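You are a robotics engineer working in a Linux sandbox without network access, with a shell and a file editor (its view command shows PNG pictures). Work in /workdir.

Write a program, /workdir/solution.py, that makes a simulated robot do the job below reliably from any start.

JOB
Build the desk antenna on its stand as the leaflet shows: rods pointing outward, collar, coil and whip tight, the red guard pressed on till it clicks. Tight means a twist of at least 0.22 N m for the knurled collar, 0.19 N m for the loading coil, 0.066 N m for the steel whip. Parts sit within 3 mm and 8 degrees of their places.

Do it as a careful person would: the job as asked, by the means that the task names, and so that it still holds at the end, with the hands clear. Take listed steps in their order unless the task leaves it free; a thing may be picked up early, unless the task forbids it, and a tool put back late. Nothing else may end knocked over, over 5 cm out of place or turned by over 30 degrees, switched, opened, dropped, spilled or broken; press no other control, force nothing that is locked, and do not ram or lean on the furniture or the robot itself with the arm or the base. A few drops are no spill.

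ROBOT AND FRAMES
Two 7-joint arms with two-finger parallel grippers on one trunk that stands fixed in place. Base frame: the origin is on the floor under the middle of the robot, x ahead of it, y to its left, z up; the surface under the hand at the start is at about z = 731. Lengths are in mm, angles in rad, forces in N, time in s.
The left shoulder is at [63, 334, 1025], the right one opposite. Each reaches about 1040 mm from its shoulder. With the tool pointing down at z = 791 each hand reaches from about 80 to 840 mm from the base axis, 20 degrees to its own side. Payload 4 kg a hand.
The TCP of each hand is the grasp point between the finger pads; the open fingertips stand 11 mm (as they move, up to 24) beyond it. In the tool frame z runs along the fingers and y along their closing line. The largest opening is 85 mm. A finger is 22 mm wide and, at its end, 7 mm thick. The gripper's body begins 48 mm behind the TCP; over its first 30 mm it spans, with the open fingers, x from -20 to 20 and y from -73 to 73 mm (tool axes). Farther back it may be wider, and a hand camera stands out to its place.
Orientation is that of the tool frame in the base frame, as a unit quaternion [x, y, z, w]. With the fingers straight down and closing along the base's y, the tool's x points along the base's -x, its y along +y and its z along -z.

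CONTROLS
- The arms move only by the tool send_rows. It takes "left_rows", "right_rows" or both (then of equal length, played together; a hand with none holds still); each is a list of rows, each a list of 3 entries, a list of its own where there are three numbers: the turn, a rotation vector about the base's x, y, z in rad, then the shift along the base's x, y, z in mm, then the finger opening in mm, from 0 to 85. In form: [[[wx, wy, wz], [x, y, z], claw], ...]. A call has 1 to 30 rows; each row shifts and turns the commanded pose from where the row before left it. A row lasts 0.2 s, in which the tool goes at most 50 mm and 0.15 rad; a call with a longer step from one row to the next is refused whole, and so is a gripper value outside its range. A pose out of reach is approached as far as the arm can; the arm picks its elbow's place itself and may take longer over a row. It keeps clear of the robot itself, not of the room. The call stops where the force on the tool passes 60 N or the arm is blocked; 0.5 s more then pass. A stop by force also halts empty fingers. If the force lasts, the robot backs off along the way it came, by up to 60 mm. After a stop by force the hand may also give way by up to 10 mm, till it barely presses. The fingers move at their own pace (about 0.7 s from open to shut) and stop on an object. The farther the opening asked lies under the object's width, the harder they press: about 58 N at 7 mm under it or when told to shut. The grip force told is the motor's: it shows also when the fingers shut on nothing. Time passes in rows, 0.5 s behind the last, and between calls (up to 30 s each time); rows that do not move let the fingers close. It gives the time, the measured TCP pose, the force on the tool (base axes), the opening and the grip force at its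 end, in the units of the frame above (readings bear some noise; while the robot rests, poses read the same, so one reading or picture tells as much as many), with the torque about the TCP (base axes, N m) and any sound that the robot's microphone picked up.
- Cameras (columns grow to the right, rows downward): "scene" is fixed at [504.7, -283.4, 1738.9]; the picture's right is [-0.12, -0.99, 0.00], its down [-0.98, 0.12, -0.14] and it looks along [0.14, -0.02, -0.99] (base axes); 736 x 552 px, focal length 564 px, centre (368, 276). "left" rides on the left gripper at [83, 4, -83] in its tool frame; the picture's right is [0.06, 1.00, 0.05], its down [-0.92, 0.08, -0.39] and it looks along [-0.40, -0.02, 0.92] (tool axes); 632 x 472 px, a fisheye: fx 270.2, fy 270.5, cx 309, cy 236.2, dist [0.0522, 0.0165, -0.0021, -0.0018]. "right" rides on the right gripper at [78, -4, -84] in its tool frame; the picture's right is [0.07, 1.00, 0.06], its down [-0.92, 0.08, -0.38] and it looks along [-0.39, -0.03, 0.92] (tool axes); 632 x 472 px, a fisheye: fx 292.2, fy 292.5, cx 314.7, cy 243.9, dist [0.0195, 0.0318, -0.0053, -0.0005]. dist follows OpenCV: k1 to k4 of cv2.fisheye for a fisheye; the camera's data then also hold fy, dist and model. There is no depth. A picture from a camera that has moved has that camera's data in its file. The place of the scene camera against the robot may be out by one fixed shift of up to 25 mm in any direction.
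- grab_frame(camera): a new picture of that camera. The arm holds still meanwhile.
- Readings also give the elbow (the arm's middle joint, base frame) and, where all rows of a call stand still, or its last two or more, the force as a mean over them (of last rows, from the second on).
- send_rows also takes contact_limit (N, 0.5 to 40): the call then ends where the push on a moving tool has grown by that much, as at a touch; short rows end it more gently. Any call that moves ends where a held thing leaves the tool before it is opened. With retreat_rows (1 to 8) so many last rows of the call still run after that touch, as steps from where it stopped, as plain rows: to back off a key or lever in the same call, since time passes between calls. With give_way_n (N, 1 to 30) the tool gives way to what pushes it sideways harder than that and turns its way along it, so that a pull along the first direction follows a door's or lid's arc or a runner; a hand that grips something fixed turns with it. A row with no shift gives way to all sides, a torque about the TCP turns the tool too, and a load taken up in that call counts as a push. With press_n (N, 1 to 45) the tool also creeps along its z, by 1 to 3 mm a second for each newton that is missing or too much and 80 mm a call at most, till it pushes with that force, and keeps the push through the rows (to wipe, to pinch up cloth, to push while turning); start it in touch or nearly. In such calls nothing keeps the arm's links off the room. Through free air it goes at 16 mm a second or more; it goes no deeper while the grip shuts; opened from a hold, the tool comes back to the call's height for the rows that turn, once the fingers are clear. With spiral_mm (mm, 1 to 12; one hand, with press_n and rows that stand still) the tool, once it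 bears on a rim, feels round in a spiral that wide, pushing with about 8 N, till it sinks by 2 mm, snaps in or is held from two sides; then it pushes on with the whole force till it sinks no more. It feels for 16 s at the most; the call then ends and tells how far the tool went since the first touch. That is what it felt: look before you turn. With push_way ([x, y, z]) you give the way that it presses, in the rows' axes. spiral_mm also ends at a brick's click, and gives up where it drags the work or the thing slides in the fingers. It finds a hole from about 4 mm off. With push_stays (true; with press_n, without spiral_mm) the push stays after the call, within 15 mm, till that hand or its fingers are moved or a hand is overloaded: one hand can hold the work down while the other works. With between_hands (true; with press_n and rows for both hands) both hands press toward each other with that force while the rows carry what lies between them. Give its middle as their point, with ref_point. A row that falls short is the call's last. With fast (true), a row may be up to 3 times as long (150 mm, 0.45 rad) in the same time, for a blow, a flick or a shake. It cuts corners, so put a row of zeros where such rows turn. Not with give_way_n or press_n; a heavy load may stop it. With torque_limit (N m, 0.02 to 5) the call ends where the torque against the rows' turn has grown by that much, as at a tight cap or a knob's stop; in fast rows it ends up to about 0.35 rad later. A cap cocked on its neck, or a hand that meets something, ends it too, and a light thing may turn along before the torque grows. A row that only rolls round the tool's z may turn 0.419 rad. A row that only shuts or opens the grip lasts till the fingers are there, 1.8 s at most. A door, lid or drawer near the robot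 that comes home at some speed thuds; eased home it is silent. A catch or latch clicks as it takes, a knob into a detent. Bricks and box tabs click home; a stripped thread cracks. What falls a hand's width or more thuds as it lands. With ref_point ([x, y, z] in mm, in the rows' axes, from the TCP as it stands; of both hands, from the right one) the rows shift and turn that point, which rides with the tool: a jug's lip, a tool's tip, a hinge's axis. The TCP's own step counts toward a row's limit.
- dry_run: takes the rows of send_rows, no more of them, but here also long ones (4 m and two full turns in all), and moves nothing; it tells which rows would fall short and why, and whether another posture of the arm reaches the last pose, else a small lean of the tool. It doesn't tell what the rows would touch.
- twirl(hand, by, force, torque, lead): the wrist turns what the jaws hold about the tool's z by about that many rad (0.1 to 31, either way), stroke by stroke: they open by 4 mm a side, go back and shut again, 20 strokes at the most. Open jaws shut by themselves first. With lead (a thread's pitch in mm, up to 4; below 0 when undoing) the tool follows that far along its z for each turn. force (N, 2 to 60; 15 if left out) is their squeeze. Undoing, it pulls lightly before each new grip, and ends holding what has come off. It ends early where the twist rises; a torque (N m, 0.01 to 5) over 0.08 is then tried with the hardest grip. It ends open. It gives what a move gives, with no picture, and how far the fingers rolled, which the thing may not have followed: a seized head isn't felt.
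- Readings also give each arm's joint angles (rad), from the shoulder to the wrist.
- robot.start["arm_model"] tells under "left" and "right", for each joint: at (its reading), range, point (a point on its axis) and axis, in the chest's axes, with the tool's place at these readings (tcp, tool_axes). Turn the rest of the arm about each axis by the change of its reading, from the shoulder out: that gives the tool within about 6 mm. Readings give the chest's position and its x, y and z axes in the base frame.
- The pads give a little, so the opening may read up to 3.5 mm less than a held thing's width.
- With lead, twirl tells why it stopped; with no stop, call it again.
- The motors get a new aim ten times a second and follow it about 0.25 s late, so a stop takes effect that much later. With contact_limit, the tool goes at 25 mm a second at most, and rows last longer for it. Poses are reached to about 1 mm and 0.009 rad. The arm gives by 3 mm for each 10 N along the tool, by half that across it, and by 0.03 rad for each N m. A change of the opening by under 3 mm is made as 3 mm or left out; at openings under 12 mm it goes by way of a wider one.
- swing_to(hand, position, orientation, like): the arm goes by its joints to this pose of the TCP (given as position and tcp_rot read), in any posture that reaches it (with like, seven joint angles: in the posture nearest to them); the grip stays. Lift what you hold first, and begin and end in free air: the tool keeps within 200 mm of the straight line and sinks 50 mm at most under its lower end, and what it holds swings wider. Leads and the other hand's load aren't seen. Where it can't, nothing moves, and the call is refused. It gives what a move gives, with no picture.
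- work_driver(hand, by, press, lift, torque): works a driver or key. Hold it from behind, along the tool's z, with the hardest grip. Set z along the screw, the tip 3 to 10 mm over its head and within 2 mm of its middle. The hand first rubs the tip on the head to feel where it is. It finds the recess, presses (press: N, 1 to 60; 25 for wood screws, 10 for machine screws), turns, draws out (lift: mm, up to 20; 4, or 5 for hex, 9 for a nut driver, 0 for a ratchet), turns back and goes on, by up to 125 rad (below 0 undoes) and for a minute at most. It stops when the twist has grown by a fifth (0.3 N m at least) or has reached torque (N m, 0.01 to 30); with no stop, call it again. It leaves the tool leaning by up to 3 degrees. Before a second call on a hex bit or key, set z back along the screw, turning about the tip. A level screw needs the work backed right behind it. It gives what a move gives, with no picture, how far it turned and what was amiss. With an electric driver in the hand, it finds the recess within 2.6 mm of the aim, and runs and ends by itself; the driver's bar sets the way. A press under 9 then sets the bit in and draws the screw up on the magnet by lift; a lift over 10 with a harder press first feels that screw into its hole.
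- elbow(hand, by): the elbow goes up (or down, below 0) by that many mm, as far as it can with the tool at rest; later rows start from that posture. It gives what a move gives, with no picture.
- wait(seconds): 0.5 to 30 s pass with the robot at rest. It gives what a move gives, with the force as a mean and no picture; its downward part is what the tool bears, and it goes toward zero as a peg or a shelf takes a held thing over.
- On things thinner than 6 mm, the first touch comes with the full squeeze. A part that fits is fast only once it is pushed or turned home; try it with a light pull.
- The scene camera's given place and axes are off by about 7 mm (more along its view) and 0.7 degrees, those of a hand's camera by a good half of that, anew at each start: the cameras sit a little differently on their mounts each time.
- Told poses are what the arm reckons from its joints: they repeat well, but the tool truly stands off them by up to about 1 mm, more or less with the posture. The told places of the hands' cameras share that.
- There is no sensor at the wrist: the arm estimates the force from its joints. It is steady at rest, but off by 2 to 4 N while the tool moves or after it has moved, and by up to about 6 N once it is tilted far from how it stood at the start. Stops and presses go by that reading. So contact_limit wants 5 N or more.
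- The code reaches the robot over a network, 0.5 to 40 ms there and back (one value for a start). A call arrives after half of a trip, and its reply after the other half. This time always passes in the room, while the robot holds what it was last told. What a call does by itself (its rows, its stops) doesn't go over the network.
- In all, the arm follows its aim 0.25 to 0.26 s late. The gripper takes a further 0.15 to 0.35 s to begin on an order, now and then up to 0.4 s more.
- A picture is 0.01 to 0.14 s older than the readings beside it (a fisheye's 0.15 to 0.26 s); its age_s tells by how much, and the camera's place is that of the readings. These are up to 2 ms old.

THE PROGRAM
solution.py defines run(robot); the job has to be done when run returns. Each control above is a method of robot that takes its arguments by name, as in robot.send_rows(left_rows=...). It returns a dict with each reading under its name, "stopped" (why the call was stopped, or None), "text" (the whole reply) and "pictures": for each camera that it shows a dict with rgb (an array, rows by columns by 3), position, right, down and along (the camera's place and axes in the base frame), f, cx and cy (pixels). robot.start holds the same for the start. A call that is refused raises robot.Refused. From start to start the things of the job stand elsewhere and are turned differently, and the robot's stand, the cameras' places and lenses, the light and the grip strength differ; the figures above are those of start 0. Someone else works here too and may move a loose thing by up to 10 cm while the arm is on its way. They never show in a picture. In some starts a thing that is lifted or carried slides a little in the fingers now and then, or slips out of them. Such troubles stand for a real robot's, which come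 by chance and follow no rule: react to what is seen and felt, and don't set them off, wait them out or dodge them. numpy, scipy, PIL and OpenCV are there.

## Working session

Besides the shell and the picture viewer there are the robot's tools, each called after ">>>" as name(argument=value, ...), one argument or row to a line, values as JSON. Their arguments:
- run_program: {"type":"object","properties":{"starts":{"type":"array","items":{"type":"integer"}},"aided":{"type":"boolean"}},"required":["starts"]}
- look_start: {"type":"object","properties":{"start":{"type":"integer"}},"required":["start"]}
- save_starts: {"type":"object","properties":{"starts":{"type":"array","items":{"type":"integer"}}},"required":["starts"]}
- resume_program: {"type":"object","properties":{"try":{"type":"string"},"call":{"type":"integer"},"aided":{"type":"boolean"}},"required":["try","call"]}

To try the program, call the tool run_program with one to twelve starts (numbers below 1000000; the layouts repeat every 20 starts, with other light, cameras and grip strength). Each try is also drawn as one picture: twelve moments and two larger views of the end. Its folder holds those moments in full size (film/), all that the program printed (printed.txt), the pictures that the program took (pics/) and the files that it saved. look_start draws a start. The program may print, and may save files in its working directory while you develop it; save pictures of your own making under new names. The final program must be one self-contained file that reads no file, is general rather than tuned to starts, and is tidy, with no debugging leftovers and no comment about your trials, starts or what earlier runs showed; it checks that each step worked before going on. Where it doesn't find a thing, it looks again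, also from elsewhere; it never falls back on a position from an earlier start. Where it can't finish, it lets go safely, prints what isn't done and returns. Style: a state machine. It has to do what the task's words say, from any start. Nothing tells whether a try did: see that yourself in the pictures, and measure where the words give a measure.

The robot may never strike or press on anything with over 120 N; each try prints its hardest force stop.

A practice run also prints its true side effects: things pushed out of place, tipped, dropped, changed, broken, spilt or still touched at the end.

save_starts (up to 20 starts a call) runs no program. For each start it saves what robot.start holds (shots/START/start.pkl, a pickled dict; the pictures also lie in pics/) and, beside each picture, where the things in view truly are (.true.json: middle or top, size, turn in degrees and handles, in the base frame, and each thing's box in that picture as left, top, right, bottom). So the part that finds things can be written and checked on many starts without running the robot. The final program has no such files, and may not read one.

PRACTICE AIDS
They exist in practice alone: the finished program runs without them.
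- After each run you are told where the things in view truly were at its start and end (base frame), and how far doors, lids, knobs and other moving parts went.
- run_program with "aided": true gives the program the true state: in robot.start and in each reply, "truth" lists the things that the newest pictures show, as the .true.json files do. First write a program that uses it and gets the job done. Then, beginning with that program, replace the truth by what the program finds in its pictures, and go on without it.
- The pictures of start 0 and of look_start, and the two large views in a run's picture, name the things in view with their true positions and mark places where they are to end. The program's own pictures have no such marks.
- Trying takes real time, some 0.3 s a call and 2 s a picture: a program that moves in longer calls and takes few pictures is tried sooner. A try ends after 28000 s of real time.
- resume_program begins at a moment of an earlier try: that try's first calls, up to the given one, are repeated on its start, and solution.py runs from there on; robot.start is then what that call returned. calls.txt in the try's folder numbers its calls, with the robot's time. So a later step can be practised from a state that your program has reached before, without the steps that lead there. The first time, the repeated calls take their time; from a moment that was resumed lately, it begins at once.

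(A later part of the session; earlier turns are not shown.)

```bash
cd /workdir && cat src/i_job.py | sed -n 520,806p
```

```text
        arm.settle(hover())
        return State.INSERT

    def insert(self):
        """Lowers the part, and feels for the way where it catches. It may have slid some way down in the fingers."""
        arm, step = self.arm, self.step
        ledges = [self.nominal(height) for height in (*step.ledges, step.seat + 4)]
        last, stuck = np.inf, 0
        while stuck < 4:
            above = self.lower(self.target.p[2], ledges)
            caught = above > last - 1.5
            if caught:
                self.update_hold(arm.look())
                above = self.held_pose().p[2] - self.target.p[2]
            if above < max(step.travel * self.scale + 0.8, 2.0) + 7.0 * (caught and (stuck or not step.travel) > 0):
                self.above = np.clip(above, 0, step.turns * step.pitch + 1)
                return State.STEADY if step.pitch else State.RELEASE
            if caught:
                stuck += 1
                if step.kind is HUB and stuck % 2:
                    self.wiggle(4 * stuck * DEG)
                else:
                    arm.stay(3, press_n=9, spiral_mm=2 + stuck, push_way=[0, 0, -1])
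            last = above
        raise Trouble('the part does not go down into its place')

    def wiggle(self, angle):
        """Turns the part to and fro under a light push till it sinks."""
        height = self.held_pose().p[2]
        for by in (angle, -angle, -angle, angle):
            tool, part = self.arm.tool, self.held_pose()
            self.arm.follow([tool.turned(turn(by * i / 6 * EZ), part.p) for i in range(1, 7)], press_n=6, push_way=[0, 0, -1])
            if self.held_pose().p[2] < height - 2:
                return

    def swing(self, angle, drop=0.0, **options):
        """Turns the hand about the post, and reads the torque."""
        arm, count = self.arm, math.ceil(abs(angle) / 0.14 + 1e-6)
        arm.follow([arm.tool.turned(turn(angle * t * EZ), self.target.p).shifted(-drop * t * EZ)
                    for t in np.arange(1, count + 1) / count], **options)
        return arm.moment(self.target.p)

    def loosen_grip(self):
        self.arm.grip(self.plan.width + 8)
        self.gauge.idle.append(self.arm.moment(self.target.p))

    def stroke_angle(self):
        middle = sum(self.arc) / 2
        return middle + wrap(bearing((self.held_pose().R @ self.target.R.T)[:, 0]) - middle)

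    def follow_stand(self):
        """Looks where the stand is now. Tells by how much it was turned along with the part."""
        before = self.stand.pose.R
        self.locate_stand(self.arm.look())
        self.target = Pose(self.seat_like(self.target).p, self.target.R)
        return turn_vector(before @ self.stand.pose.R.T)[2]

    def centre_hand(self):
        tool = (self.target * self.hold).turned(turn(self.stroke_angle() * EZ), self.target.p)
        self.arm.settle(tool.shifted(self.above * EZ), 0.6)

    def steady(self):
        """The left hand holds the stand down."""
        self.helper.hold(self.stand)
        self.follow_stand()
        self.arc = self.stroke(self.target * self.hold, self.target.p, 0)
        self.turns, self.gauge = 0.0, Gauge()
        return State.SCREW

    def screw(self):
        """One stroke with a light grip. Toward the end of the thread it goes in short steps and feels for the twist."""
        arm, step, gauge = self.arm, self.step, self.gauge
        begin, end = self.arc
        if self.turns > step.turns + SPARE_TURNS:
            raise Trouble('the part does not get tight')
        if self.turns:
            self.helper.press()
            gauge.idle.append(self.swing(begin - self.stroke_angle(), rest=2))
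            if self.follow_stand() > DRAGGED:
                return State.TIGHTEN
            self.centre_hand()
        arm.squeeze(self.plan.width, 30)
        gauge.loaded, left, resists = [], self.stroke_angle() - end, False
        while left > 0.03 and not resists:
            first, angle = self.stroke_angle(), min(max(2 * math.pi * (step.turns - 1.3 - self.turns), 0.14), left)
            drop = min(self.above, step.pitch * angle / (2 * math.pi))
            gauge.loaded.append(self.swing(-angle, drop, torque_limit=0.65))
            turned = first - self.stroke_angle()
            resists = turned < angle - 0.15 or len(gauge.idle) > 3 and gauge.proves(0)
            left, self.above = left - angle, self.above - drop * turned / angle
            self.turns += max(turned, 0.1) / (2 * math.pi)
        self.loosen_grip()
        return State.TIGHTEN if resists or self.turns > step.turns else State.SCREW

    def tighten(self):
        """Short strokes with the hardest grip, till the twist is surely enough.

        That is so where the readings prove it, where it drags the stand from under the left hand,
        or where the pads have slipped for long at a high enough mean reading.
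        """
        tight, gauge, angle = self.step.tight, self.gauge, 0.1 if self.helper.holding else 0.03
        gauge.loaded, dragged, done = [], 0.0, False
        self.swing(np.clip(self.stroke_angle(), self.arc[1], max(self.arc[1], self.arc[0] - 7 * angle)) - self.stroke_angle())
        while self.turns < self.step.turns + SPARE_TURNS:
            gauge.idle += [self.swing(angle) for _ in range(7)]
            self.follow_stand()
            self.centre_hand()
            self.arm.grip(SHUT)
            for _ in range(7):
                if not done:
                    gauge.loaded.append(self.swing(-angle))
                    self.turns += angle / (2 * math.pi)
                    dragged += self.follow_stand() if gauge.twist(1)[0] > 0.2 else 0.0
                    done = gauge.proves(tight) or self.helper.holding and dragged > DRAGGED
            self.loosen_grip()
            twist, error = gauge.twist(len(gauge.loaded))
            if done or len(gauge.loaded) > 20 and error < 0.3 * tight < twist - 0.5 * tight:
                self.swing(-self.stroke_angle())
                self.centre_hand()
                return State.RELEASE
            if twist < 0.5 * tight:
                break
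        return State.SCREW

    def release(self):
        if self.hold:
            self.let_go(8 if self.step.kind is ROD else 14, self.rise(self.step))
        self.part.pose = self.target
        self.helper.leave()
        return State.CHECK

    @property
    def unclicked(self):
        return self.step.kind is GUARD and not any(sound in self.arm.heard for sound in ('click', 'snap'))

    def press(self):
        """Pushes on the middle of the guard with an edge of the shut fingertips, harder and harder, till it clicks."""
        arm, top = self.arm, self.part.pose(GUARD.shape.high[2] * self.scale * EZ)
        outward = bearing(top - SHOULDER)
        aim = top + 8 * EZ + min(self.troubles, 1.2) * level(outward + 2.4 * self.troubles)
        leans = np.arange(5, 27, 3) * DEG
        axes = [hand(outward, lean * level(outward - 90 * DEG)) for lean in leans]
        tools = [Pose(aim - R @ [-11, 0, fingertip(SHUT)], R) for R in axes]
        over = tools[np.argmin(strain(tools) + 100 * leans ** 2)]
        self.travel(over.shifted(8 * EZ))
        arm.settle(over, 0.5)
        way = -5 * EZ
        try:
            arm.shift(way, 2)
            while self.unclicked and arm.force[2] < 22 and arm.tool.p[2] > over.p[2] - 16:
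                way = way + arm.give() - 2.5 * EZ
                arm.follow([arm.tool.shifted(arm.give() - 2.5 * EZ)], rest=2)
            for push in (28, 34, 40, 45, 45):
                if self.unclicked and arm.force[2] > 15:
                    arm.stay(8, press_n=push, push_way=unit(way).tolist())
        finally:
            arm.lift_off()
            arm.rise(25)
            arm.grip(OPEN)
        if self.unclicked:
            raise Trouble('the guard does not click')
        return State.CHECK

    def in_place(self, view):
        """Whether a picture shows the part on its seat."""
        part = self.part
        self.locate_stand(view)
        part.pose = self.seat_like(part.pose)
        droop = [[0, 0, 0, *part.pose.R[:, 1]]] * (part.kind is ROD)
        seen = fit(Thing(part.kind, part.pose), [view], np.vstack([RISING, SPINNING, *droop]), about=part.pose.p)
        if match(seen, [view], 0.3) < 0.6 * SEEN or length(seen.pose.p - part.pose.p) > 2.5 + len(droop) + 3 * self.unclicked:
            return False
        part.pose = Pose(part.pose.p, turn(bearing(seen.pose.R[:, 0]) * EZ))
        return True

    def check(self):
        part = self.part
        views = itertools.chain([self.arm.look()], self.look_round(middle_of(part, self.bench), 220, 0.6, (110, -110, 180)))
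        if not any(map(self.in_place, views)):
            raise Trouble('the part does not show in its place')
        if self.unclicked:
            return State.PRESS
        print(f'{part.kind.name}: in place')
        self.loose.remove(part)
        self.mounted.append(part)
        self.part, self.shunned, self.troubles, self.arm.heard = None, [], 0, ''
        return State.CHOOSE

    # ------------------------------------------------------------ when something went wrong

    def recover(self):
        """Tries again with the part if it is still in the hand, or else frees the hand to look for it."""
        arm, part = self.arm, self.part
        self.helper.leave()
        if self.failed is State.PRESS:
            return State.CHECK
        if self.failed is State.RELEASE:
            return State.RELEASE
        if self.hold and arm.width > 2:
            if self.failed is State.CARRY and self.troubles % 2:
                return State.CARRY
            if self.failed in (State.CARRY, State.INSERT, State.SET_DOWN) and self.plan.targets != [part.pose]:
                self.plan = replace(self.plan, targets=[part.pose])
                self.shunned.append(self.plan.hold)
                if self.failed is State.INSERT:
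                    self.lift()
                return State.SET_DOWN
            if arm.asked == SHUT:
                self.lower(part.pose.p[2], ())
        if self.hold:
            part.pose, self.hold = self.held_pose(), None
        if self.failed not in (State.CHOOSE, State.SEARCH):
            arm.grip(max(arm.asked, self.plan.opening))
            arm.rise(self.rise(self.step) if part.pose.p[2] > self.nominal(60) else HOVER)
        return State.SEARCH

    def search(self):
        """Looks for the part in hand: round where it was last, then farther and farther off."""
        part, kind = self.part, self.part.kind
        for group in (self.loose, self.unsure, self.room.things):
            if part in group:
                group.remove(part)
        place = np.array([*middle_of(part, self.bench)[:2], self.bench.table])
        near = self.look_round(place, 270 + 150 * (length(place - self.stand.pose.p) < 100), 0.45, (90, 180, -90))
        views, tried = [], []
        for view in itertools.chain(near, self.sweep(place, 1200)):
            views = [view, *views[:3]]
            found = [(score - 0.1, thing) for score, thing in [(match(part, views), copy.copy(part)), *self.on_post(kind, views)]]
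            for score, thing in found + detect_anywhere(kind, views, self.room.things)[:4] if views[1:] else ():
                middle = middle_of(thing, self.bench)
                if score > 0.8 * SEEN and all(length(middle - other) > 15 for other in tried) and not self.look_alike(thing):
                    tried.append(middle)
                    if self.examine(thing):
                        part.pose = thing.pose
                        self.loose.append(part)
                        self.room.things.append(part)
                        return State.CHOOSE
        raise CannotFinish(f'the {kind.name} was not found')

    def on_post(self, kind, views):
        """The best match of the part on its way into its place, where it may have fallen or caught."""
        step = self.step
        options = [Thing(kind, seat.shifted(height * EZ)) for seat in self.seats(step)[:4 if kind.folds else 1]
                   for height in np.arange(0, (step.ledges[0] - step.seat) * self.scale + 1, 1.5) if kind is step.kind]
        return sorted(((match(thing, views), thing) for thing in options), key=lambda pair: -pair[0])[:1]

    def look_alike(self, thing):
        """Whether the first pictures show the same there, while the real part lay elsewhere."""
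        middle = middle_of(thing, self.bench)
        return (any(part.kind is thing.kind for part in self.at_first)
                and all(length(middle - middle_of(part, self.bench)) > 35 for part in self.at_first)
                and length((middle - self.stand.pose.p)[:2]) > 85
                and match(thing, nearest_views(self.views, middle, 3)) > 0.6 * SEEN)

    def examine(self, thing):
        """Close pictures from three sides show how a part lies. Tells whether it is really there."""
        middle = middle_of(thing, self.bench)
        others = list(self.room.things)
        self.room.things.append(thing)
        try:
            views = [*self.look_round(middle, 160, 0.6, (110, -110)), *self.look_round(middle, 160, 0, (0,))]
            views = [view.without(self.in_front(thing, view)) for view in views]
        finally:
            self.room.things = others
        if len(views) < 2:
            return False
        score = settle_pose(thing, views)
        for other_score, other in self.on_post(thing.kind, views):
            if length((other.pose.p - thing.pose.p)[:2]) < 8 and other_score > 0.75 * score:
                thing.pose = other.pose
        return score > SEEN and not self.look_alike(thing)

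    def withdraw(self):
        away = self.stand.pose.p + 300 * level(bearing(SHOULDER - self.stand.pose.p) + 60 * DEG)
        self.travel(within_reach(Pose(np.array([max(away[0], 380), away[1], self.bench.table + 330]),
                                      hand(bearing(away - SHOULDER)))), OPEN)
        return State.DONE


def run(robot):
    builder = Builder(robot)
    try:
        builder.run()
        print('The antenna is built.')
    except CannotFinish as reason:
        builder.give_up()
        print(f'Stopped: {reason}. Not done:', ', '.join(step.kind.name for step in STEPS[len(builder.mounted):]))
```

```bash
cd /workdir && cat src/f_arm.py src/h_plan.py
```

```text
# ---------------------------------------------------------------- the arm

SHOULDER = np.array([61.0, -335.0, 1025.0])
UPPER_ARM, FOREARM, WRIST_TO_TCP = 420.8, 314.4, 309.5
FINGERS_DOWN = np.diag([1.0, -1.0, -1.0])
OPEN, SHUT = 85.0, 0.0


class Trouble(Exception):
    """A step went wrong and may be tried again."""


class NoWay(Trouble):
    """The arm cannot get to a pose, and has not moved."""


class CannotFinish(Exception):
    """There is no way to go on."""


def stacked(poses):
    return np.array([pose.p for pose in poses]), np.array([pose.R for pose in poses])


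def dot(a, b):
    return (a * b).sum(-1)


def postures(tools):
    """The arm at each tool pose, with the elbow swung to many places.

    Gives the elbows, the sizes of the seven joint angles, and how unlikely each posture is:
    the arm keeps its joints near their middles.
    """
    p, R = stacked(tools)
    wrists = p - WRIST_TO_TCP * R[:, :, 2] - SHOULDER
    span = np.clip(np.linalg.norm(wrists, axis=1, keepdims=True), 245, 734)
    along = (UPPER_ARM ** 2 - FOREARM ** 2 + span ** 2) / (2 * span)
    right, swings = unit(np.cross(wrists, EZ)), np.arange(-60, 91, 15).reshape(-1, 1, 1) * DEG
    out = np.cos(swings) * np.cross(right, unit(wrists)) + np.sin(swings) * right
    elbows = along * unit(wrists) + np.sqrt(UPPER_ARM ** 2 - along ** 2) * out
    link, hinge, cosines = EZ, EY, []
    for following in (unit(elbows), unit(wrists - elbows), R[:, :, 2]):
        across = unit(np.cross(link, following))
        cosines += [dot(hinge, across), dot(link, following)]
        link, hinge = following, across
    joints = np.arccos(np.clip([*cosines, -dot(hinge, R[:, :, 1])], -1, 1))
    effort = (joints ** 2).sum(0)
    return SHOULDER + elbows, joints, effort - effort.min(0)


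def least_bend(joints, unlikely):
    """How nearly straight the wrist may be. It may flip over when it passes through there."""
    return np.where(unlikely < 0.8, joints[5], np.inf).min(0)


def excess(value, easy, limit):
    """A cost that grows from 0 at an easy value to 10 at the limit, and is endless beyond."""
    part = np.maximum((value - easy) / (limit - easy), 0)
    return np.where(part > 1, np.inf, 10 * part ** 2)


def strain(tools, straightest=0.22):
    """How awkward each tool pose is for the arm."""
    p, R = stacked(tools)
    wrists = p - WRIST_TO_TCP * R[:, :, 2]
    span = np.linalg.norm(wrists - SHOULDER, axis=1)
    _, joints, unlikely = postures(tools)
    roll, bend, spin = joints[4:]
    costs = excess(roll, 1.1, 2.5) + excess(bend, 1.7, 1.98) + excess(spin, 1.5, 2.75) + unlikely
    return (costs.min(0) + excess(least_bend(joints, unlikely), 0.6, straightest)
            + excess(span, 680, 729) + excess(span, 360, 280) + excess(wrists[:, 0], 260, 170))


def hand(spin, lean=np.zeros(3)):
    """The tool's axes: fingers down, spun about the vertical, then leant by a rotation vector."""
    return turn(lean) @ turn(spin * EZ) @ FINGERS_DOWN


def lean_of(tool):
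    return unit(np.cross(-EZ, tool.R[:, 2])) * angle_between(-EZ, tool.R[:, 2])


def spin_of(tool, near=0.0):
    """The hand's spin, counted so that the wrist's last joint is within half a turn of an angle."""
    middle = bearing(tool.p - WRIST_TO_TCP * tool.R[:, 2] - SHOULDER) + near
    return middle + wrap(bearing(turn(-lean_of(tool)) @ tool.R[:, 0]) - middle)


def within_reach(pose, span=712.0):
    """The pose, drawn in level toward the shoulder as far as the arm needs."""
    wrist = pose.p - WRIST_TO_TCP * pose.R[:, 2] - SHOULDER
    over = length(wrist[:2]) - math.sqrt(max(span ** 2 - wrist[2] ** 2, 1e4))
    return pose.shifted(-max(over, 0) * level(bearing(wrist)))


def straight(a, b, step, angle=0.13):
    """The poses after a on the straight way to b."""
    swing = turn_vector(b.R @ a.R.T)
    count = max(1, math.ceil(length(b.p - a.p) / step), math.ceil(length(swing) / angle))
    return [Pose(a.p + t * (b.p - a.p), turn(t * swing) @ a.R) for t in np.arange(1, count + 1) / count]


class Arm:
    """One of the robot's arms. The left one is worked through its mirror image, as if it were the right one."""

    def __init__(self, robot, bench, side):
        self.robot, self.bench, self.side, self.reply = robot, bench, side, robot.start
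        self.mirror = np.array([1.0, 1.0 if side == 'right' else -1.0, 1.0])
        self.asked = OPEN
        self.strength = 58.0
        self.heard = ''

    def reading(self, name):
        return self.reply[f'{self.side}_{name}']

    @property
    def tool(self):
        axes = Rotation.from_quat(self.reading('tcp_rot')).as_matrix()
        return Pose(self.mirror * self.reading('position'), axes * np.outer(self.mirror, self.mirror))

    @property
    def spin(self):
        return spin_of(self.tool, self.reading('joint angles')[6])

    @property
    def flipped(self):
        roll, bend = self.reading('joint angles')[4:6]
        return abs(roll) > math.pi / 2 and bend < 0

    @property
    def width(self):
        return self.reading('grip_width')

    @property
    def force(self):
        return self.mirror * self.reading('ft_force')

    def moment(self, axis):
        """The torque on the tool about a vertical axis, in N m."""
        return self.reading('wrist_torque')[2] + np.cross(self.tool.p - axis, self.force)[2] / 1000

    def look(self):
        picture = self.robot.grab_frame(camera=self.side)['pictures'][self.side]
        return View(picture, self.tool, self.width, self.bench)

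    def unflip(self):
        """Swings a flipped wrist back, at a pose high over the bench."""
        axes = hand(0, -55 * DEG * EY) * np.outer(self.mirror, self.mirror)
        for like in (self.reading('joint angles'), [0, 0, 0, 1.7, 0, 0.5, 0]):
            with contextlib.suppress(self.robot.Refused):
                self.reply = self.robot.swing_to(hand=self.side, position=(self.mirror * [620, -400, 1200]).tolist(),
                                                 orientation=Rotation.from_matrix(axes).as_quat().tolist(), like=list(like))

    def rows(self, path):
        return [[(turn_vector(b.R @ a.R.T) * self.mirror * self.mirror[1]).tolist(), ((b.p - a.p) * self.mirror).tolist(),
                 float(self.asked)] for a, b in zip([self.tool, *path], path)]

    def follow(self, path, rest=0, **options):
        """Takes the tool through some poses. Tells whether a limit among the options ended that."""
        path = [pose for a, b in zip([self.tool, *path], path) for pose in straight(a, b, 49.5, 0.148)]
        rows = self.rows([*path, *[path[-1]] * rest])
        for first in range(0, len(rows), 30):
            self.reply = self.robot.send_rows(**{self.side + '_rows': rows[first:first + 30]}, **options)
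            self.heard += str(self.reply.get('heard') or '')
            stopped = self.reply['stopped']
            if stopped and 'left the tool' in stopped and self.width < 2:
                raise Trouble('the part slipped out of the fingers')
            if stopped and not options:
                raise Trouble('the arm was stopped: ' + stopped)
            if stopped:
                return True
        return False

    def can_follow(self, path):
        answer = self.robot.dry_run(**{self.side + '_rows': self.rows(path[::-(len(path) // 30 + 1)][::-1])})
        return self.side + ' hand would fall short' not in answer

    def rise(self, by):
        self.follow([within_reach(pose, 730) for pose in straight(self.tool, self.tool.shifted(by * EZ), 15)], rest=1)

    def shift(self, by, step=25.0, **options):
        return self.follow(straight(self.tool, self.tool.shifted(by), step), **options)

    def give(self):
        """The level shift that eases the sideways force on a tool that presses down."""
        return 0.2 * self.force * [1, 1, 0] * (self.force[2] > 10)

    def lift_off(self):
        """Takes a downward push off, till the tool is clear."""
        clear = self.tool.p[2] + 5
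        for _ in range(20):
            if self.tool.p[2] < clear:
                self.shift(self.give() + 6 * EZ, contact_limit=40)

    def stay(self, rows, **options):
        return self.follow([self.tool] * rows, **options)

    def grip(self, opening):
        self.asked = min(max(opening, SHUT), OPEN)
        self.stay(1)

    def squeeze(self, width, force):
        self.grip(width - 7 * force / self.strength)

    def take(self, width):
        self.grip(SHUT)
        self.strength = max(self.reading('grip_force'), 25)
        if not max(width - 3.5, 2) < self.width < width + 2:
            raise Trouble(f'the fingers shut to {self.width:.0f} mm instead of {width:.0f}')

    def settle(self, goal, within=0.3):
        """Corrects the small errors that the sticking joints leave after a move."""
        for _ in range(7):
            tool = self.tool
            off, swing = goal.p - tool.p, turn_vector(goal.R @ tool.R.T)
            if length(off * [1, 1, 0.4]) < within and length(swing) < within / 35:
                return
            gain = 1.0 if length(off) > 2.5 or length(swing) > 0.03 else 0.65
            self.follow(straight(tool, Pose(tool.p + gain * off, turn(gain * swing) @ tool.R), 20))
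        if length(goal.p - self.tool.p) > 3:
            raise Trouble('the arm does not reach its aim')

# ---------------------------------------------------------------- choosing a hold

@dataclass(frozen=True, eq=False)
class Grip:
    """A place on a part that the pads can take, at the nominal size."""
    centre: tuple
    width: float
    floor: float = 0.0      # the pads stay above this height on the part while it is mounted
    leans: tuple = ()       # least and most angle in degrees of the fingers to its axis for mounting
    axes: tuple = ()        # the lines on which the fingers can close; any, if the part is round


GRIPS = {
    SLEEVE: [Grip((0, 0, 41), 31, 20, (30, 45)), Grip((0, 0, 11), 31), Grip((6, 0, 26), 52, axes=(EZ,))],
    HUB: [Grip((0, 0, 11), 64, 1.5, (25, 45), (EX, EY)), Grip((4, 0, 5), 64, axes=(EY,))],
    ROD: [Grip((4.5, 0, 22), 14, 15.7, (0, 35), (EY,)), Grip((0, 0, 15), 14, axes=(EY,)), Grip((4, 0, 4), 14, axes=(EY,)),
          Grip((4, 4, 13), 26, axes=(EZ,)), Grip((4, -4, 13), 26, axes=(EZ,))],
    DISC: [Grip((0, 0, 6), 54, 1, (0, 30)), Grip((0, 0, 3), 54)],
    COLLAR: [Grip((0, 0, 9), 29.5, 2, (0, 0)), Grip((0, 0, 10.5), 29.5), Grip((8, 0, 7), 14, axes=(EZ,))],
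    INSULATOR: [Grip((0, 0, 12), 24, 2.5, (0, 35)), Grip((0, 0, 14), 24), Grip((6, 0, 9), 18, axes=(EZ,))],
    COIL: [Grip((0, 0, 24), 25.7, 6, (0, 20)), Grip((0, 0, 35), 25.7), Grip((0, 0, 8), 25.7), Grip((0, 0, 25.5), 51, axes=(EZ,))],
    WHIP: [Grip((0, 0, 25), 16, 8, (0, 35)), Grip((0, 0, 8), 16), Grip((0, 0, 50), 4.6), Grip((0, 0, 80), 4.6)],
    GUARD: [Grip((0, 0, 9), 14, -20, (0, 90)), Grip((0, 0, 4), 14), Grip((0, 0, 9), 18, axes=(EZ,))],
}
HOVER = 45.0                # how high the hand waits over a part, and how high it lifts it
STEEPEST = 66 * DEG         # the most that the hand leans at the table


@dataclass(frozen=True, eq=False)
class Plan:
    cost: float
    hold: Pose              # the tool in the part's frame
    width: float
    opening: float
    targets: list           # poses of the part that will do
    tipped: Pose            # where the closing pads bring the part, in its own frame


def hold_axes(thing, grip):
    """The tool's axes, in a thing's frame, with which it can come at a grip from above."""
    up = thing.pose.R[2]
    if grip.axes:
        lines = [side * axis for axis in grip.axes for side in (-1, 1)]
    elif abs(up[2]) > 0.97:
        lines = [level(angle * DEG) for angle in range(0, 360, 15)]
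    else:
        lines = [level(bearing(up) + (side + off) * DEG) for side in (-90, 90) for off in (0, -15, 15)]
    for closing in lines:
        first = -EZ if abs(closing[2]) < 0.9 else -EX
        for pitch in np.arange(0, 360, 5) * DEG:
            fingers = first * math.cos(pitch) + np.cross(closing, first) * math.sin(pitch)
            if -fingers @ up > math.cos(STEEPEST):
                yield np.column_stack([np.cross(closing, fingers), closing, fingers])


def deepest_hold(centre, width, R, floors):
    """The hold that covers a grip's centre best with the pads above some planes, and by how much it does."""
    aside = np.arange(-7.0, 8.0)
    depth = np.full(len(aside), 11.0)
    for normal, height in floors:
        x, y, z = normal @ R
        room = centre @ normal + aside * x - 11 * abs(x) - (width / 2 + 12) * abs(y) - height
        depth = np.minimum(depth, room / max(-z, 1e-3))
    cover = np.minimum(depth, 11 - abs(aside))
    best = (cover - 0.2 * abs(aside)).argmax()
    return Pose(centre + R @ [aside[best], 0, depth[best] - fingertip(width)], R), cover[best]


def centred(hold, planned):
    """A hold as it is once the closing pads have pushed the part to their middle and squared it."""
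    centre = planned(fingertip(20) * EZ)
    hold = hold.turned(turn_onto(hold.R[:, 1], planned.R[:, 1]), centre)
    return hold.shifted(planned.R[:, 1] * ((centre - hold.p) @ planned.R[:, 1]))


def column_costs(tools, rise, opening, obstacles):
    """The cost of coming straight down onto each tool pose from a height."""
    costs = np.maximum(strain(tools), strain([tool.shifted(rise * EZ) for tool in tools]))
    usable = np.flatnonzero(np.isfinite(costs))
    if len(usable):
        heights = np.linspace(0, rise, 2 + int(rise / 22))
        gaps = obstacles.clearance([tools[i].shifted(h * EZ) for i in usable for h in heights], opening)
        costs[usable] += excess(gaps.reshape(len(usable), -1).min(1), 9, 0.8)
    return costs


def placings(hold, targets, rise, opening, obstacles):
    """The targets that can be reached with a hold, with their costs, the best first."""
    tools = [target * hold for target in targets]
    later = np.arange(len(tools)) // 24 * 0.4
    easiest = np.argsort(strain(tools) + later)[:40]
    costs = column_costs([tools[i] for i in easiest], rise, opening, obstacles) + later[easiest]
    return [(costs[i], targets[easiest[i]]) for i in np.argsort(costs) if np.isfinite(costs[i])]


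def best_plan(thing, targets, rise, mounting, obstacles, scale, shunned, tipped=Pose(np.zeros(3))):
    """The cheapest way to hold a thing both where it lies and at one of some targets; None if there is none."""
    thing, hull = Thing(thing.kind, thing.pose * tipped), thing.kind.shape.hull * scale
    itself = Obstacles(hull, -np.inf)
    up, up_then = thing.pose.R[2], targets[0].R[2]
    options = []
    for rank, grip in enumerate(GRIPS[thing.kind]):
        if mounting and not grip.leans:
            continue
        least, most = np.array(grip.leans) * DEG if mounting else (0, STEEPEST)
        floors = [(up, (hull @ up).min() + 1.6), (up_then, grip.floor * scale if mounting else (hull @ up_then).min() + 2)]
        width, holds, costs = grip.width * scale, [], []
        for R in hold_axes(thing, grip):
            lean, lean_then = (math.acos(np.clip(-R[:, 2] @ u, -1, 1)) for u in (up, up_then))
            if least - 0.01 < lean_then < most + 0.01:
                hold, cover = deepest_hold(np.array(grip.centre) * scale, width, R, floors)
                if cover > 0.5 and itself.gaps(hold(HAND_BODY[None, :, :3]), HAND_BODY[:, 3])[0] > 1.5:
                    tried = sum(length(turn_vector(R @ other.R.T)) < 0.3 for other in shunned)
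                    holds.append(hold)
                    costs.append(3 * lean ** 2 + 3 * lean_then ** 2 + 12 * abs(R[:, 1] @ up)
                                 + 0.6 * float(excess(cover, 5, 0.5)) + 8 * tried + rank + 12 * (width < 6))
        for spare, penalty in ((16, 0), (8, 3)) if holds else ():
            opening = min(width + spare, OPEN)
            here = column_costs([thing.pose * hold for hold in holds], HOVER, opening, obstacles)
            options += [Plan(a + b + penalty, hold, width, opening, targets, tipped)
                        for a, b, hold in zip(costs, here, holds) if np.isfinite(b)]
    best, known = None, {}
    for option in sorted(options, key=lambda plan: plan.cost):
        if best and option.cost >= best.cost:
            break
        hold = option.hold
        alike = thing.kind.folds == 0 and abs(up_then[2]) > 0.9
        key = tuple(np.round([*hold.R[2], hold.p[2]] if alike else [*hold.R.ravel(), *hold.p], 2))
        if key not in known:
            known[key] = min([np.inf, *(cost for cost, _ in placings(hold, targets, rise, option.width + 8, obstacles))])
        if option.cost + known[key] < (best.cost if best else np.inf):
            best = replace(option, cost=option.cost + known[key])
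    return best
```

```bash
cd /workdir && cat src/g_room.py; cat devtail.py; cat lg.sh sh.sh build.sh
```

```text
# ---------------------------------------------------------------- keeping clear

def spheres(boxes, margin):
    """Rows of x, y, z and radius that fill boxes, with their corners."""
    rows = []
    for box in boxes:
        radius = (box.high - box.low).min() / 2
        ticks = [np.linspace(low + radius, high - radius, math.ceil((high - low) / radius - 1.01))
                 for low, high in zip(box.low, box.high)]
        rows += [[*centre, radius + margin] for centre in itertools.product(*ticks)]
        rows += [[*corner, margin] for corner in box.lattice((), 1)]
    return np.array(rows)


HAND_BODY = np.vstack([
    spheres([Box([-19, -70, -86], [19, 70, -48])], 1.0),
    spheres([Box([-55, -18, -125], [-30, 18, -85]), Box([62, -16, -140], [100, 16, -82]),
             Box([38, -47, -172], [78, 47, -138])], 5.0),
    [[0, 0, -115, 48], [0, 0, -150, 52], *([0, 0, -z, 60] for z in (190, 230, 270, 310))]])


class Obstacles:
    def __init__(self, points, table):
        self.tree, self.table = cKDTree(points), table

    def mirrored(self, more=np.zeros((0, 3))):
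        """The obstacles, with some more points, as the left arm has them."""
        return Obstacles(np.vstack([self.tree.data, more]) * [1, -1, 1], self.table)

    def gaps(self, centres, radii):
        """The least gap, up to 30 mm, of each set of spheres."""
        gaps = np.full(centres.shape[:2], 30.0)
        for size in np.unique(np.ceil(radii / 20)):
            chosen = np.ceil(radii / 20) == size
            gaps[:, chosen] = self.tree.query(centres[:, chosen], distance_upper_bound=20 * size + 30)[0] - radii[chosen]
        return np.minimum(gaps.min(1), 30.0)

    def clearance(self, tools, openings, load=np.zeros((0, 4)), airborne=False):
        """The gap that the arm, the hand and its load keep at each tool pose, with the fingers within some openings."""
        p, R = stacked(tools)
        openings = np.linspace(np.min(openings), np.max(openings), 1 + math.ceil((np.ptp(openings) - 2) / 30))
        balls = np.vstack([HAND_BODY, *(spheres(finger_boxes(opening), 0.5) for opening in openings), load])
        centres = p[:, None] + balls[:, :3] @ R.transpose(0, 2, 1)
        wrists = p - WRIST_TO_TCP * R[:, :, 2]
        elbows, _, unlikely = postures(tools)
        swings = np.clip(unlikely.argmin(0) + [[-1], [2]], 0, len(elbows) - 1)
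        forearm = np.stack([wrists + t * (elbow - wrists) for elbow in elbows[swings, range(len(p))] for t in (0.2, 0.4, 0.6)], 1)
        heights = (centres[..., 2] - balls[:, 3] - self.table)[:, :None if airborne else len(HAND_BODY)]
        return np.min([self.gaps(centres, balls[:, 3]), self.gaps(forearm, np.full(6, 60.0)), heights.min(1)], 0)


class Room:
    """What stands on the table: the known things, and a height map of everything else."""
    CELL = 4.0

    def __init__(self, bench):
        self.bench, self.things = bench, []
        self.grid = np.dstack(np.meshgrid(np.arange(100, 1200, self.CELL), np.arange(-1200, 450, self.CELL), indexing='ij'))
        self.bare = np.zeros(self.grid.shape[:2], bool)
        self.clutter = np.zeros((0, 3))

    def surface(self, thing):
        return thing.pose(thing.kind.shape.hull * self.bench.scale)

    def at_height(self, cells, height):
        return np.column_stack([self.grid[cells], np.zeros(cells.sum()) + self.bench.table + height])

    def distance_to(self, points):
        """How far each cell is from the nearest of some points, seen from above."""
        free = np.ones(self.bare.shape, np.uint8)
        cells = np.round((points[:, :2] - self.grid[0, 0]) / self.CELL).astype(int)
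        free[tuple(np.clip(cells, 0, np.array(free.shape) - 1).T)] = 0
        return self.CELL * cv2.distanceTransform(free, cv2.DIST_L2, 5)

    def carve(self, views):
        """Maps the unknown things: space is free where some picture shows bare table through it."""
        def hidden(cells, height):
            cells = cells.copy()
            for view in views:
                if cells.any():
                    cells[cells] = sample(view.bare, view.project(self.at_height(cells, height))) == 0
            return cells

        taken = hidden(np.ones_like(self.bare), 2)
        known = np.vstack([self.surface(thing)[thing.kind.shape.hull[:, 0] < thing.kind.size + 6] for thing in self.things])
        taken = ndimage.binary_opening(taken & (self.distance_to(known) > 10), np.ones((3, 3)), border_value=1)
        self.bare = ~taken
        taken = ndimage.binary_erosion(taken, border_value=1)
        taken &= ~np.logical_and.accumulate(taken, 0)            # the floor before the table's edge
        limit = self.height_limit(taken, views)
        layers = []
        for height in np.arange(4, 330, 6.0):
            above = hidden(taken, height + 14) & (limit > height + 6)
            layers.append(self.at_height(taken & ~(above & ndimage.binary_erosion(taken, border_value=1)), height))
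            taken = above
        self.clutter = np.vstack(layers)

    def height_limit(self, taken, views):
        """Things on the table are low, but for the white leaflets that lean back at its far side."""
        back = np.logical_and.accumulate(taken[::-1], 0)[::-1]
        depth = self.CELL * np.cumsum(back, 0)
        points = self.at_height(back, 10)
        light, seen = np.zeros((2, len(points)))
        for view in views:
            pixels = view.project(points)
            weight = sample(view.clear, pixels) * unit(view.camera.p - points)[:, 2] ** 8
            light, seen = light + weight * (sample(view.rgb, pixels).min(1) > 0.6 * TABLE_GREY), seen + weight
        dark = np.zeros(back.shape, np.float32)
        dark[back] = light < 0.5 * seen
        dark = ndimage.maximum_filter(ndimage.uniform_filter(dark, 7) > 0.6, 9)
        slope = 12 + 1.55 * ndimage.maximum_filter(depth, (1, 11))
        return np.where(back, np.maximum(slope, 105 * dark), 105)

    def obstacles(self, *without, also=()):
        things = [thing for thing in (*self.things, *also) if thing not in without]
        things += [Thing(ROD, rod.pose * Pose(np.zeros(3), turn(play * 3 * DEG))) for play in (EY, -EY, EZ, -EZ)
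                   for rod in things if rod.kind is ROD and rod.pose.p[2] > self.bench.table + 50]
        return Obstacles(np.vstack([self.clutter, np.zeros((1, 3)), *map(self.surface, things)]), self.bench.table)

    def free_spots(self, thing, stand, count):
        """Roomy places within easy reach to put a thing down, the handiest first."""
        others = np.vstack([self.surface(other) for other in self.things if other is not thing])
        room = np.minimum(self.distance_to(others), self.distance_to(self.at_height(~self.bare, 0)))
        room -= thing.kind.shape.radius
        reach, to_stand, to_thing = (np.linalg.norm(self.grid - p[:2], axis=2) for p in (SHOULDER, stand.pose.p, thing.pose.p))
        cost = (excess(room, 70, 10) + excess(reach, 560, 690) + excess(reach, 420, 300) + excess(to_stand, 250, 170)
                + to_thing / 100 + to_stand / 200)
        spots = []
        while len(spots) < count and np.isfinite(cost.min()):
            spot = self.grid[np.unravel_index(cost.argmin(), cost.shape)]
            cost[np.linalg.norm(self.grid - spot, axis=2) < 70] = np.inf
            spots.append(np.array([*spot, 0]))
        return spots


def routes(start, spin, goal, step):
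    """Ways from one tool pose to another, the lowest first: up, across, and down."""
    turns = np.array([[spin, *lean_of(start)], [spin_of(goal), *lean_of(goal)]])
    span = max(712.0, *(length(pose.p - WRIST_TO_TCP * pose.R[:, 2] - SHOULDER) + 0.01 for pose in (start, goal)))
    across = length((goal.p - start.p)[:2])
    climb = goal.p[2] - start.p[2]
    options = [(rise, 0, short) for rise in (0, 30, 70) for short in (130, 210) if rise < climb and short < across]
    options += [(max(climb, 0) + rise, max(-climb, 0) + rise, across) for rise in (0, 25, 55, 90, 130, 180, 240, 310)]
    for first, last, short in options:
        turning_point = goal.p + (start.p - goal.p) * short / (across + 1e-9)
        corners = np.array([start.p, start.p + first * EZ, [*turning_point[:2], start.p[2] + first],
                            [*turning_point[:2], goal.p[2] + last], goal.p + last * EZ, goal.p])
        legs = np.linalg.norm(np.diff(corners, axis=0), axis=1)
        shares = np.cumsum([0, 0, legs[1], legs[2], legs[3] + 1, 0])
        states = np.hstack([corners, turns[0] + np.outer(shares / shares[-1], turns[1] - turns[0])])
        path = [start]
        for a, b in zip(states, states[1:]):
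            count = math.ceil(max(length((b - a)[:3]) / step, length((b - a)[3:]) / 0.11) - 1e-3)
            for state in np.linspace(a, b, count + 1)[1:]:
                path += straight(path[-1], within_reach(Pose(state[:3], hand(state[3], state[4:])), span), 49)
        yield path[1:] or [goal]


def free_way(arm, goal, opening, obstacles, load=np.zeros((0, 4))):
    """The lowest way to a pose that is free and within the arm's reach; it is slow where it is narrow."""
    start, openings = arm.tool, (arm.width, arm.width if len(load) else opening)
    ends = obstacles.clearance([start, goal], openings, load, True) - 0.5

    def needed(pose, margin):
        apart = [length((pose.p - end.p)[:2]) + 40 * length(pose.R - end.R) for end in (start, goal)]
        return min(12 + margin, *(np.minimum(ends, margin) + 0.15 * np.array(apart)))

    def spare(poses, margin):
        gaps = obstacles.clearance(poses, openings, load, True)
        return gaps, min(gap - needed(pose, margin) for gap, pose in zip(gaps, poses))

    for margin, bend, path in itertools.product((5, 0.8), (0.25, 0), routes(start, arm.spin, goal, 32 if len(load) else 48)):
        bends = least_bend(*postures([start, *path])[1:])
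        if bends.min() < min(bend, 0.8 * bends[0], 0.8 * bends[-1]):
            continue
        gaps, left = spare([start, *path], margin)
        legs = list(zip([start, *path], path, np.minimum(gaps[1:], gaps[:-1]) < 29))
        narrows = [start, *(pose for a, b, narrow in legs if narrow for pose in straight(a, b, 7, 0.05))]
        if left >= 0 and spare(narrows, margin)[1] >= 0 and arm.can_follow(path):
            return [pose for a, b, narrow in legs for pose in straight(a, b, 17 if narrow else 49)]
    raise NoWay('no free way for the arm')


def move(arm, goal, opening, obstacles, load=np.zeros((0, 4))):
    """Takes an arm to a pose on a free way, and once more if it comes there with its wrist flipped."""
    def go(pose):
        path = free_way(arm, pose, opening, obstacles, load)
        arm.asked = opening
        arm.follow(path, rest=2)

    go(goal)
    if arm.flipped:
        with contextlib.suppress(NoWay):
            go(within_reach(Pose(np.array([*goal.p[:2], obstacles.table + 400]), goal.R)))
            arm.unflip()
        go(goal)


class Helper:
    """The left arm. It waits aside, and presses on the stand's foot so that the stand does not turn along."""
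    ASIDE = Pose(np.array([470.0, -440.0, 1080.0]), hand(-10 * DEG, -15 * DEG * EY))
    PUSH = 30

    def __init__(self, arm, room):
        self.arm, self.room = arm, room
        self.way_back = []

    @property
    def holding(self):
        return bool(self.way_back) and self.arm.force[2] > 0.5 * self.PUSH

    def park(self):
        move(self.arm, self.ASIDE, SHUT, self.room.obstacles().mirrored())

    def approaches(self, stand, obstacles):
        """Ways for the fingertips in under the rods and onto the foot, the best first."""
        scale, options = self.room.bench.scale, []
        for way, lean, roll in itertools.product(range(-60, 151, 6), (50, 60, 70), (0, -30, 30, -60, 60)):
            inward = level(way * DEG)
            R = hand((way + roll) * DEG, lean * DEG * np.cross(inward, EZ))
            corner = R @ [-11, -np.sign(round(R[2, 1], 3)) * 7.5, fingertip(SHUT)]
            over = Pose(stand.pose.p * self.arm.mirror + scale * (22 * EZ - 41 * inward) + 6 * EZ - corner, R)
            options.append([over.shifted(-back * R[:, 2]) for back in range(120, -1, -20)])
        costs = np.maximum(*(strain([poses[i] for poses in options], -0.5) for i in (0, -1)))
        for i in np.flatnonzero(np.isfinite(costs)):
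            costs[i] += 2 * excess(obstacles.clearance(options[i], SHUT).min(), 16, 3)
        return [options[i] for i in np.argsort(costs)[:40:4] if np.isfinite(costs[i])]

    def hold(self, stand):
        arm = self.arm
        other_hand = [stand.pose.p + radius * Cone.ring(radius, 10) + (height + 120 * self.room.bench.scale) * EZ
                      for radius, height in ((35, 0), (55, 35), (80, 65), (110, 100), (110, 130), (110, 170))]
        post = [thing for thing in self.room.things if thing.kind in (STAND, SLEEVE)]
        obstacles = self.room.obstacles(*post).mirrored(np.vstack(other_hand))
        for approach in self.approaches(stand, obstacles):
            with contextlib.suppress(NoWay):
                path = free_way(arm, approach[0], SHUT, obstacles) + approach
                if arm.can_follow(path):
                    self.way_back = [arm.tool, *path][::-1]
                    arm.follow(path[:-1])
                    arm.settle(path[-1], 1.5)
                    self.press()
                    return

    def press(self):
        """The push leans toward the shoulder, or the stretched arm would shove the stand away."""
        arm = self.arm
        way = unit(0.4 * level(bearing(SHOULDER - arm.tool.p)) - EZ) * arm.mirror
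        for _ in range(3):
            if self.way_back and arm.force[2] < 0.7 * self.PUSH:
                arm.stay(6, press_n=self.PUSH, push_way=way.tolist(), push_stays=True)

    def leave(self):
        arm, path = self.arm, self.way_back
        if path:
            arm.lift_off()
            arm.follow(path[np.argmin([length(pose.p - arm.tool.p) for pose in path]):])
            self.way_back = []
            with contextlib.suppress(NoWay):
                self.park()


# ======== development only
import sys,time,pickle,traceback,os
np.set_printoptions(suppress=True,precision=1,linewidth=200)
_run=run
TN={'stand':'antenna stand','sleeve':'copper sleeve','hub':'cross hub','rod':'radial rod','disc':'clamp disc','collar':'knurled collar','insulator':'insulator','coil':'loading coil','whip':'steel whip','guard':'tip guard'}
class Spy:
    def __init__(s,r):
        s.r=r; s.start=r.start; s.Refused=r.Refused; s.n=0; s.truth=r.start.get('truth') or []; s.f=open('replies.pkl','wb'); s.keep('start',{},r.start)
        s.dropped=set(); s.rng=np.random.default_rng(int(time.time()*1e6)%2**32); s.state=None
    def keep(s,name,k,a):
        a=dict(a); a['pictures']={c:{x:y for x,y in p.items() if x!='rgb'} for c,p in (a.get('pictures') or {}).items()}; pickle.dump((name,k,a),s.f); s.f.flush()
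    B=rel=None
    def watch(s,a):
        B=s.B
        if not(B and B.hold): s.rel=None; return ''
        T=[x for x in s.truth if x['name']==TN[B.part.kind.name]]
        if not T: return ''
        tool=Pose(np.array(a['right_position']),Rotation.from_quat(a['right_tcp_rot']).as_matrix()); c=(tool*B.hold.inverse())(B.part.kind.shape.middle*B.scale)
        x=min(T,key=lambda x:length(x['centre']-c)); rel=tool.inverse()(x['centre']); out=f"| z{x['foot_top_z'][0]:.0f} y{x['yaw']:.0f} t{x['tilt']}"
        if s.rel is None or B.arm.asked>0: s.rel=rel
        elif length(rel-s.rel)>2: out+=f"\n! SLID {B.part.kind.name} call {s.n} {tool.R@(rel-s.rel)} t{x['tilt']}"; s.rel=rel
        return out
    def __getattr__(s,name):
        def call(**k):
            B=s.B
            if DROPS and name=='send_rows' and B and B.hold and s.state=='carry' and len(k.get('right_rows',()))>=10 and len(B.mounted) not in s.dropped:
                s.dropped.add(len(B.mounted))
                if s.rng.random()<DROPS.get(B.part.kind.name,0):
                    rows=k['right_rows']; i=int(s.rng.integers(0,len(rows)-6))
                    call(right_rows=rows[:i]+[[r[0],r[1],min(85,B.plan.width+10)] for r in rows[i:i+5]]); a=dict(call(right_rows=[[[0,0,0],[0,0,0],0]]))
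                    print('! INJECTED DROP',B.part.kind.name,'call',s.n,'height',round(B.held_pose().p[2]-B.bench.table+sum(r[1][2] for r in rows[:i+1]))); a['stopped']='the held thing left the tool'; return a
            s.n+=1
            try: a=getattr(s.r,name)(**k)
            except s.Refused as e: print('  #',s.n,name,'REFUSED',e); s.keep(name,k,{'refused':str(e)}); raise
            s.keep(name,k,a)
            if name=='grab_frame': s.truth=a.get('truth') or []; print('  #',s.n,'pic')
            elif name=='dry_run':
                if any('would fall short' in x for x in a): print('  #',s.n,'SHORT',a['text'][29:200])
            else:
                s.truth=a.get('truth') or []
                o={x:y for x,y in k.items() if not x.endswith('rows') and x!='push_way'}
                ex={x[:30]:y for x,y in a.items() if not x.startswith(('left_','right_','chest','stopped','stops')) and 'joints allow' not in x and x not in('text','pictures','truth','clock')}
                if 'left_rows' in k: print('  #',s.n,'LEFT',len(k['left_rows']),o,a['left_position'],a['left_ft_force'],a['left_joint angles'],'RF',a['right_ft_force'],a['stopped'],ex); return a
                print('  #',s.n,a['clock'],len(k.get('right_rows',())),*[f'{x[:7]}={y}' for x,y in o.items()],np.array(a['right_position']),'F',np.array(a['right_ft_force']),'T',a['right_wrist_torque'][2],'w',a['right_grip_width'],int(a['right_grip_force']),'q',np.array(a['right_joint angles'])[[2,4,5,6]],(a['stopped'] or '').replace('(right hand)','').split(';')[0][:110],ex or '',s.watch(a))
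            return a
        return call
def verr(B,t):
    c=t.pose(t.kind.shape.middle*B.scale); T=[x for x in B.arm.robot.truth if x['name']==TN.get(t.kind.name)]
    if not T: return ''
    x=min(T,key=lambda x:length(x['centre']-c)); return f"{t.kind.name[:4]}{c-x['centre']} y{x['yaw']:.0f} t{x['tilt']}"
def wrapm(name,after=None):
    f=getattr(Builder,name)
    def g(B,*a,**k):
        B.arm.robot.B=B
        state=name.upper() in State.__members__
        if state:
            B.arm.robot.state=name
            print('>',name,B.step.kind.name,'call',B.arm.robot.n,'cpu',round(time.process_time()),'wall',round(time.time()-T0))
            if B.stand is not None and B.room.things[1:]: snap(B,name)
        r=f(B,*a,**k)
        if after: print('=',name,after(B,r))
        return r
    setattr(Builder,name,g)
class P_(pickle.Pickler):
    def persistent_id(s,o):
        if isinstance(o,Kind): return [k for k,v in globals().items() if v is o][0]
        if isinstance(o,type) and globals().get(o.__name__) is o and o.__module__==__name__: return o.__name__
class U_(pickle.Unpickler):
    def persistent_load(s,i): return globals()[i]
def snap(B,name):
    os.makedirs('snap',exist_ok=True)
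    if getattr(B,'_cl',None)!=id(B.room.clutter): B._cl=id(B.room.clutter); np.savez_compressed('snap/room.npz',c=B.room.clutter,b=B.room.bare)
    d={k:v for k,v in vars(B).items() if k not in('arm','helper','room','views','_cl') and not isinstance(v,View)}
    P_(open(f'snap/{B.arm.robot.n}_{name}.pkl','wb')).dump((d,B.room.things,B.arm.asked))
def unsnap(B,f):
    d,things,asked=U_(open(f,'rb')).load(); vars(B.bench).update(vars(d.pop('bench'))); vars(B).update(d); B.room.things=things; B.arm.asked=asked
    z=np.load(os.path.dirname(f)+'/room.npz'); B.room.clutter,B.room.bare=z['c'],z['b']
def held(B): return verr(B,Thing(B.part.kind,B.held_pose())) if B.hold else ''
AFTER={'survey':lambda B,r:(round(B.bench.table,1),round(B.scale,3),verr(B,B.stand)),
 'calibrate':lambda B,r:(B.bench.mount.p,round(B.bench.table,1),round(B.scale,3),verr(B,B.stand)),
 'find':lambda B,r:f"{B.bench.mount.p} {B.bench.table:.1f} {B.scale:.3f} yaw {bearing(B.stand.pose.R[:,0])/DEG:.1f} "+' '.join(f'{t.kind.name[:4]}{t.pose.p[:2].astype(int)}{match(t,nearest_views(B.views,t.pose.p,4)):.2f}' for t in B.room.things),
 'choose':lambda B,r:B.part and B.plan and f"{B.part.kind.name} {B.part.pose.p} mount={B.mounting} cost {B.plan.cost:.1f} lean {length(lean_of(B.part.pose*B.plan.hold))/DEG:.0f}>{length(lean_of(B.plan.targets[0]*B.plan.hold))/DEG:.0f} open+{B.plan.opening-B.plan.width:.0f}",
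 'update_hold':lambda B,r:f"{B.hold.p-B.plan.hold.p} {held(B)}",
 'steady':lambda B,r:f"{len(B.helper.way_back)} {B.helper.arm.tool.p} z{10*B.helper.arm.tool.R[:,2]} x{10*B.helper.arm.tool.R[:,0]} F{B.helper.arm.force} q{B.helper.arm.reading('joint angles')}",
 'locate_stand':lambda B,r:f"{r} {B.stand.pose.p} {verr(B,B.stand)} "+(f"hub {B.mounted[1].pose.p} {bearing(B.mounted[1].pose.R[:,0])/DEG:.1f} {verr(B,B.mounted[1])}" if B.step.kind is ROD else ''),
 'lower':lambda B,r:f'above {r:.1f} {B.held_pose().p}',
 'screw':lambda B,r:f'{B.gauge.twist(1)[0]:.2f} turns {B.turns:.2f} above {B.above:.1f} {held(B)} {verr(B,B.stand)}',
 'tighten':lambda B,r:f'{r.name} n {len(B.gauge.loaded)} twist {B.gauge.twist(len(B.gauge.loaded))[0]:.2f} last3 {B.gauge.twist(3)[0]:.2f} sd {np.std(B.gauge.idle):.3f} grip {B.arm.strength:.0f} {held(B)} {verr(B,B.stand)}',
 'stroke':lambda B,r:np.array(r)/DEG,
 'examine':lambda B,r:r,
 'search':lambda B,r:B.part and f'{B.part.pose.p} up {B.part.pose.R[2]*10} {verr(B,B.part)}',
 'release':lambda B,r:' '.join(verr(B,t) for t in [B.stand]+[t for t in B.mounted[:-1] if t.kind in(COLLAR,COIL)]+B.mounted[-1:])}
for _n in {s.name.lower() for s in State}-{'done'}|set(AFTER):
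    if hasattr(Builder,_n): wrapm(_n,AFTER.get(_n))
_match=match
def match(t,views,*a):
    r=_match(t,views,*a); who=sys._getframe(1).f_code.co_name
    if who in('pick','in_place','tell_ends','calibrate','look_alike') or t.kind is HOLDER: print('   match',who,t.kind.name,round(float(r),2))
    return r
_sp=settle_pose
def settle_pose(t,views):
    r=_sp(t,views); print('= settle_pose',t.kind.name,round(float(r),2),t.pose.p,t.pose.R[2]*10); return r
_uf=Arm.unflip
def unflip(a):
    print('! UNFLIP',a.side,a.robot.n,a.reading('joint angles')); _uf(a); print('! ->',a.reading('joint angles'))
Arm.unflip=unflip
RESUME=None
DROPS={}
def run(robot):
    global T0
    T0=time.time(); out=sys.stdout; sys.stdout=open('log.txt','w',buffering=1)
    spy=Spy(robot)
    if RESUME and robot.start['clock']>0:
        n,name=os.path.basename(RESUME)[:-4].split('_',1); spy.n=int(n)
        def survey(B): unsnap(B,RESUME); return State[name.upper()]
        Builder.survey=survey
    try: _run(spy)
    except Exception: traceback.print_exc(file=sys.stdout)
    finally: sys.stdout=out
    print(open('log.txt').read().splitlines()[-1][:150])
#!/bin/sh
# short digest of runs
for d in "$@"; do echo "== $d $(grep -c 'in place$' $d/log.txt) placed; $(grep '^>' $d/log.txt | tail -1)"; grep -v -e '^  #' -e '^[>=]' -e 'in place$' -e '   match' $d/log.txt | cut -c1-150 | uniq -c | sed 's/^ *1 //' | tail -${N:-14}; done
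#!/bin/sh
# sh.sh run from to : log lines between two call numbers
awk -v a=$2 -v b=$3 '/^  # /{n=$2} n>=a && n<=b' runs/$1/log.txt | sed -e 's/q \[[^]]*\]//' -e 's/ cpu.*//' -e 's/  */ /g' -e 's/stopped in row/@/' -e 's/the force on the tool changed by as much as was asked/touch/' | cut -c1-${W:-170}
#!/bin/sh
# build.sh -> prod.py ; build.sh dev [snapfile] -> solution.py with logging (optionally resuming) ; build.sh final -> solution.py = prod.py
cd /workdir; cat src/[a-z]_*.py > prod.py
[ "$1" = dev ] && cat prod.py devtail.py > solution.py
[ -n "$2" ] && echo "RESUME='/workdir/$2'" >> solution.py
[ "$1" = final ] && cp prod.py solution.py
python3 -c "import prod,solution"
```

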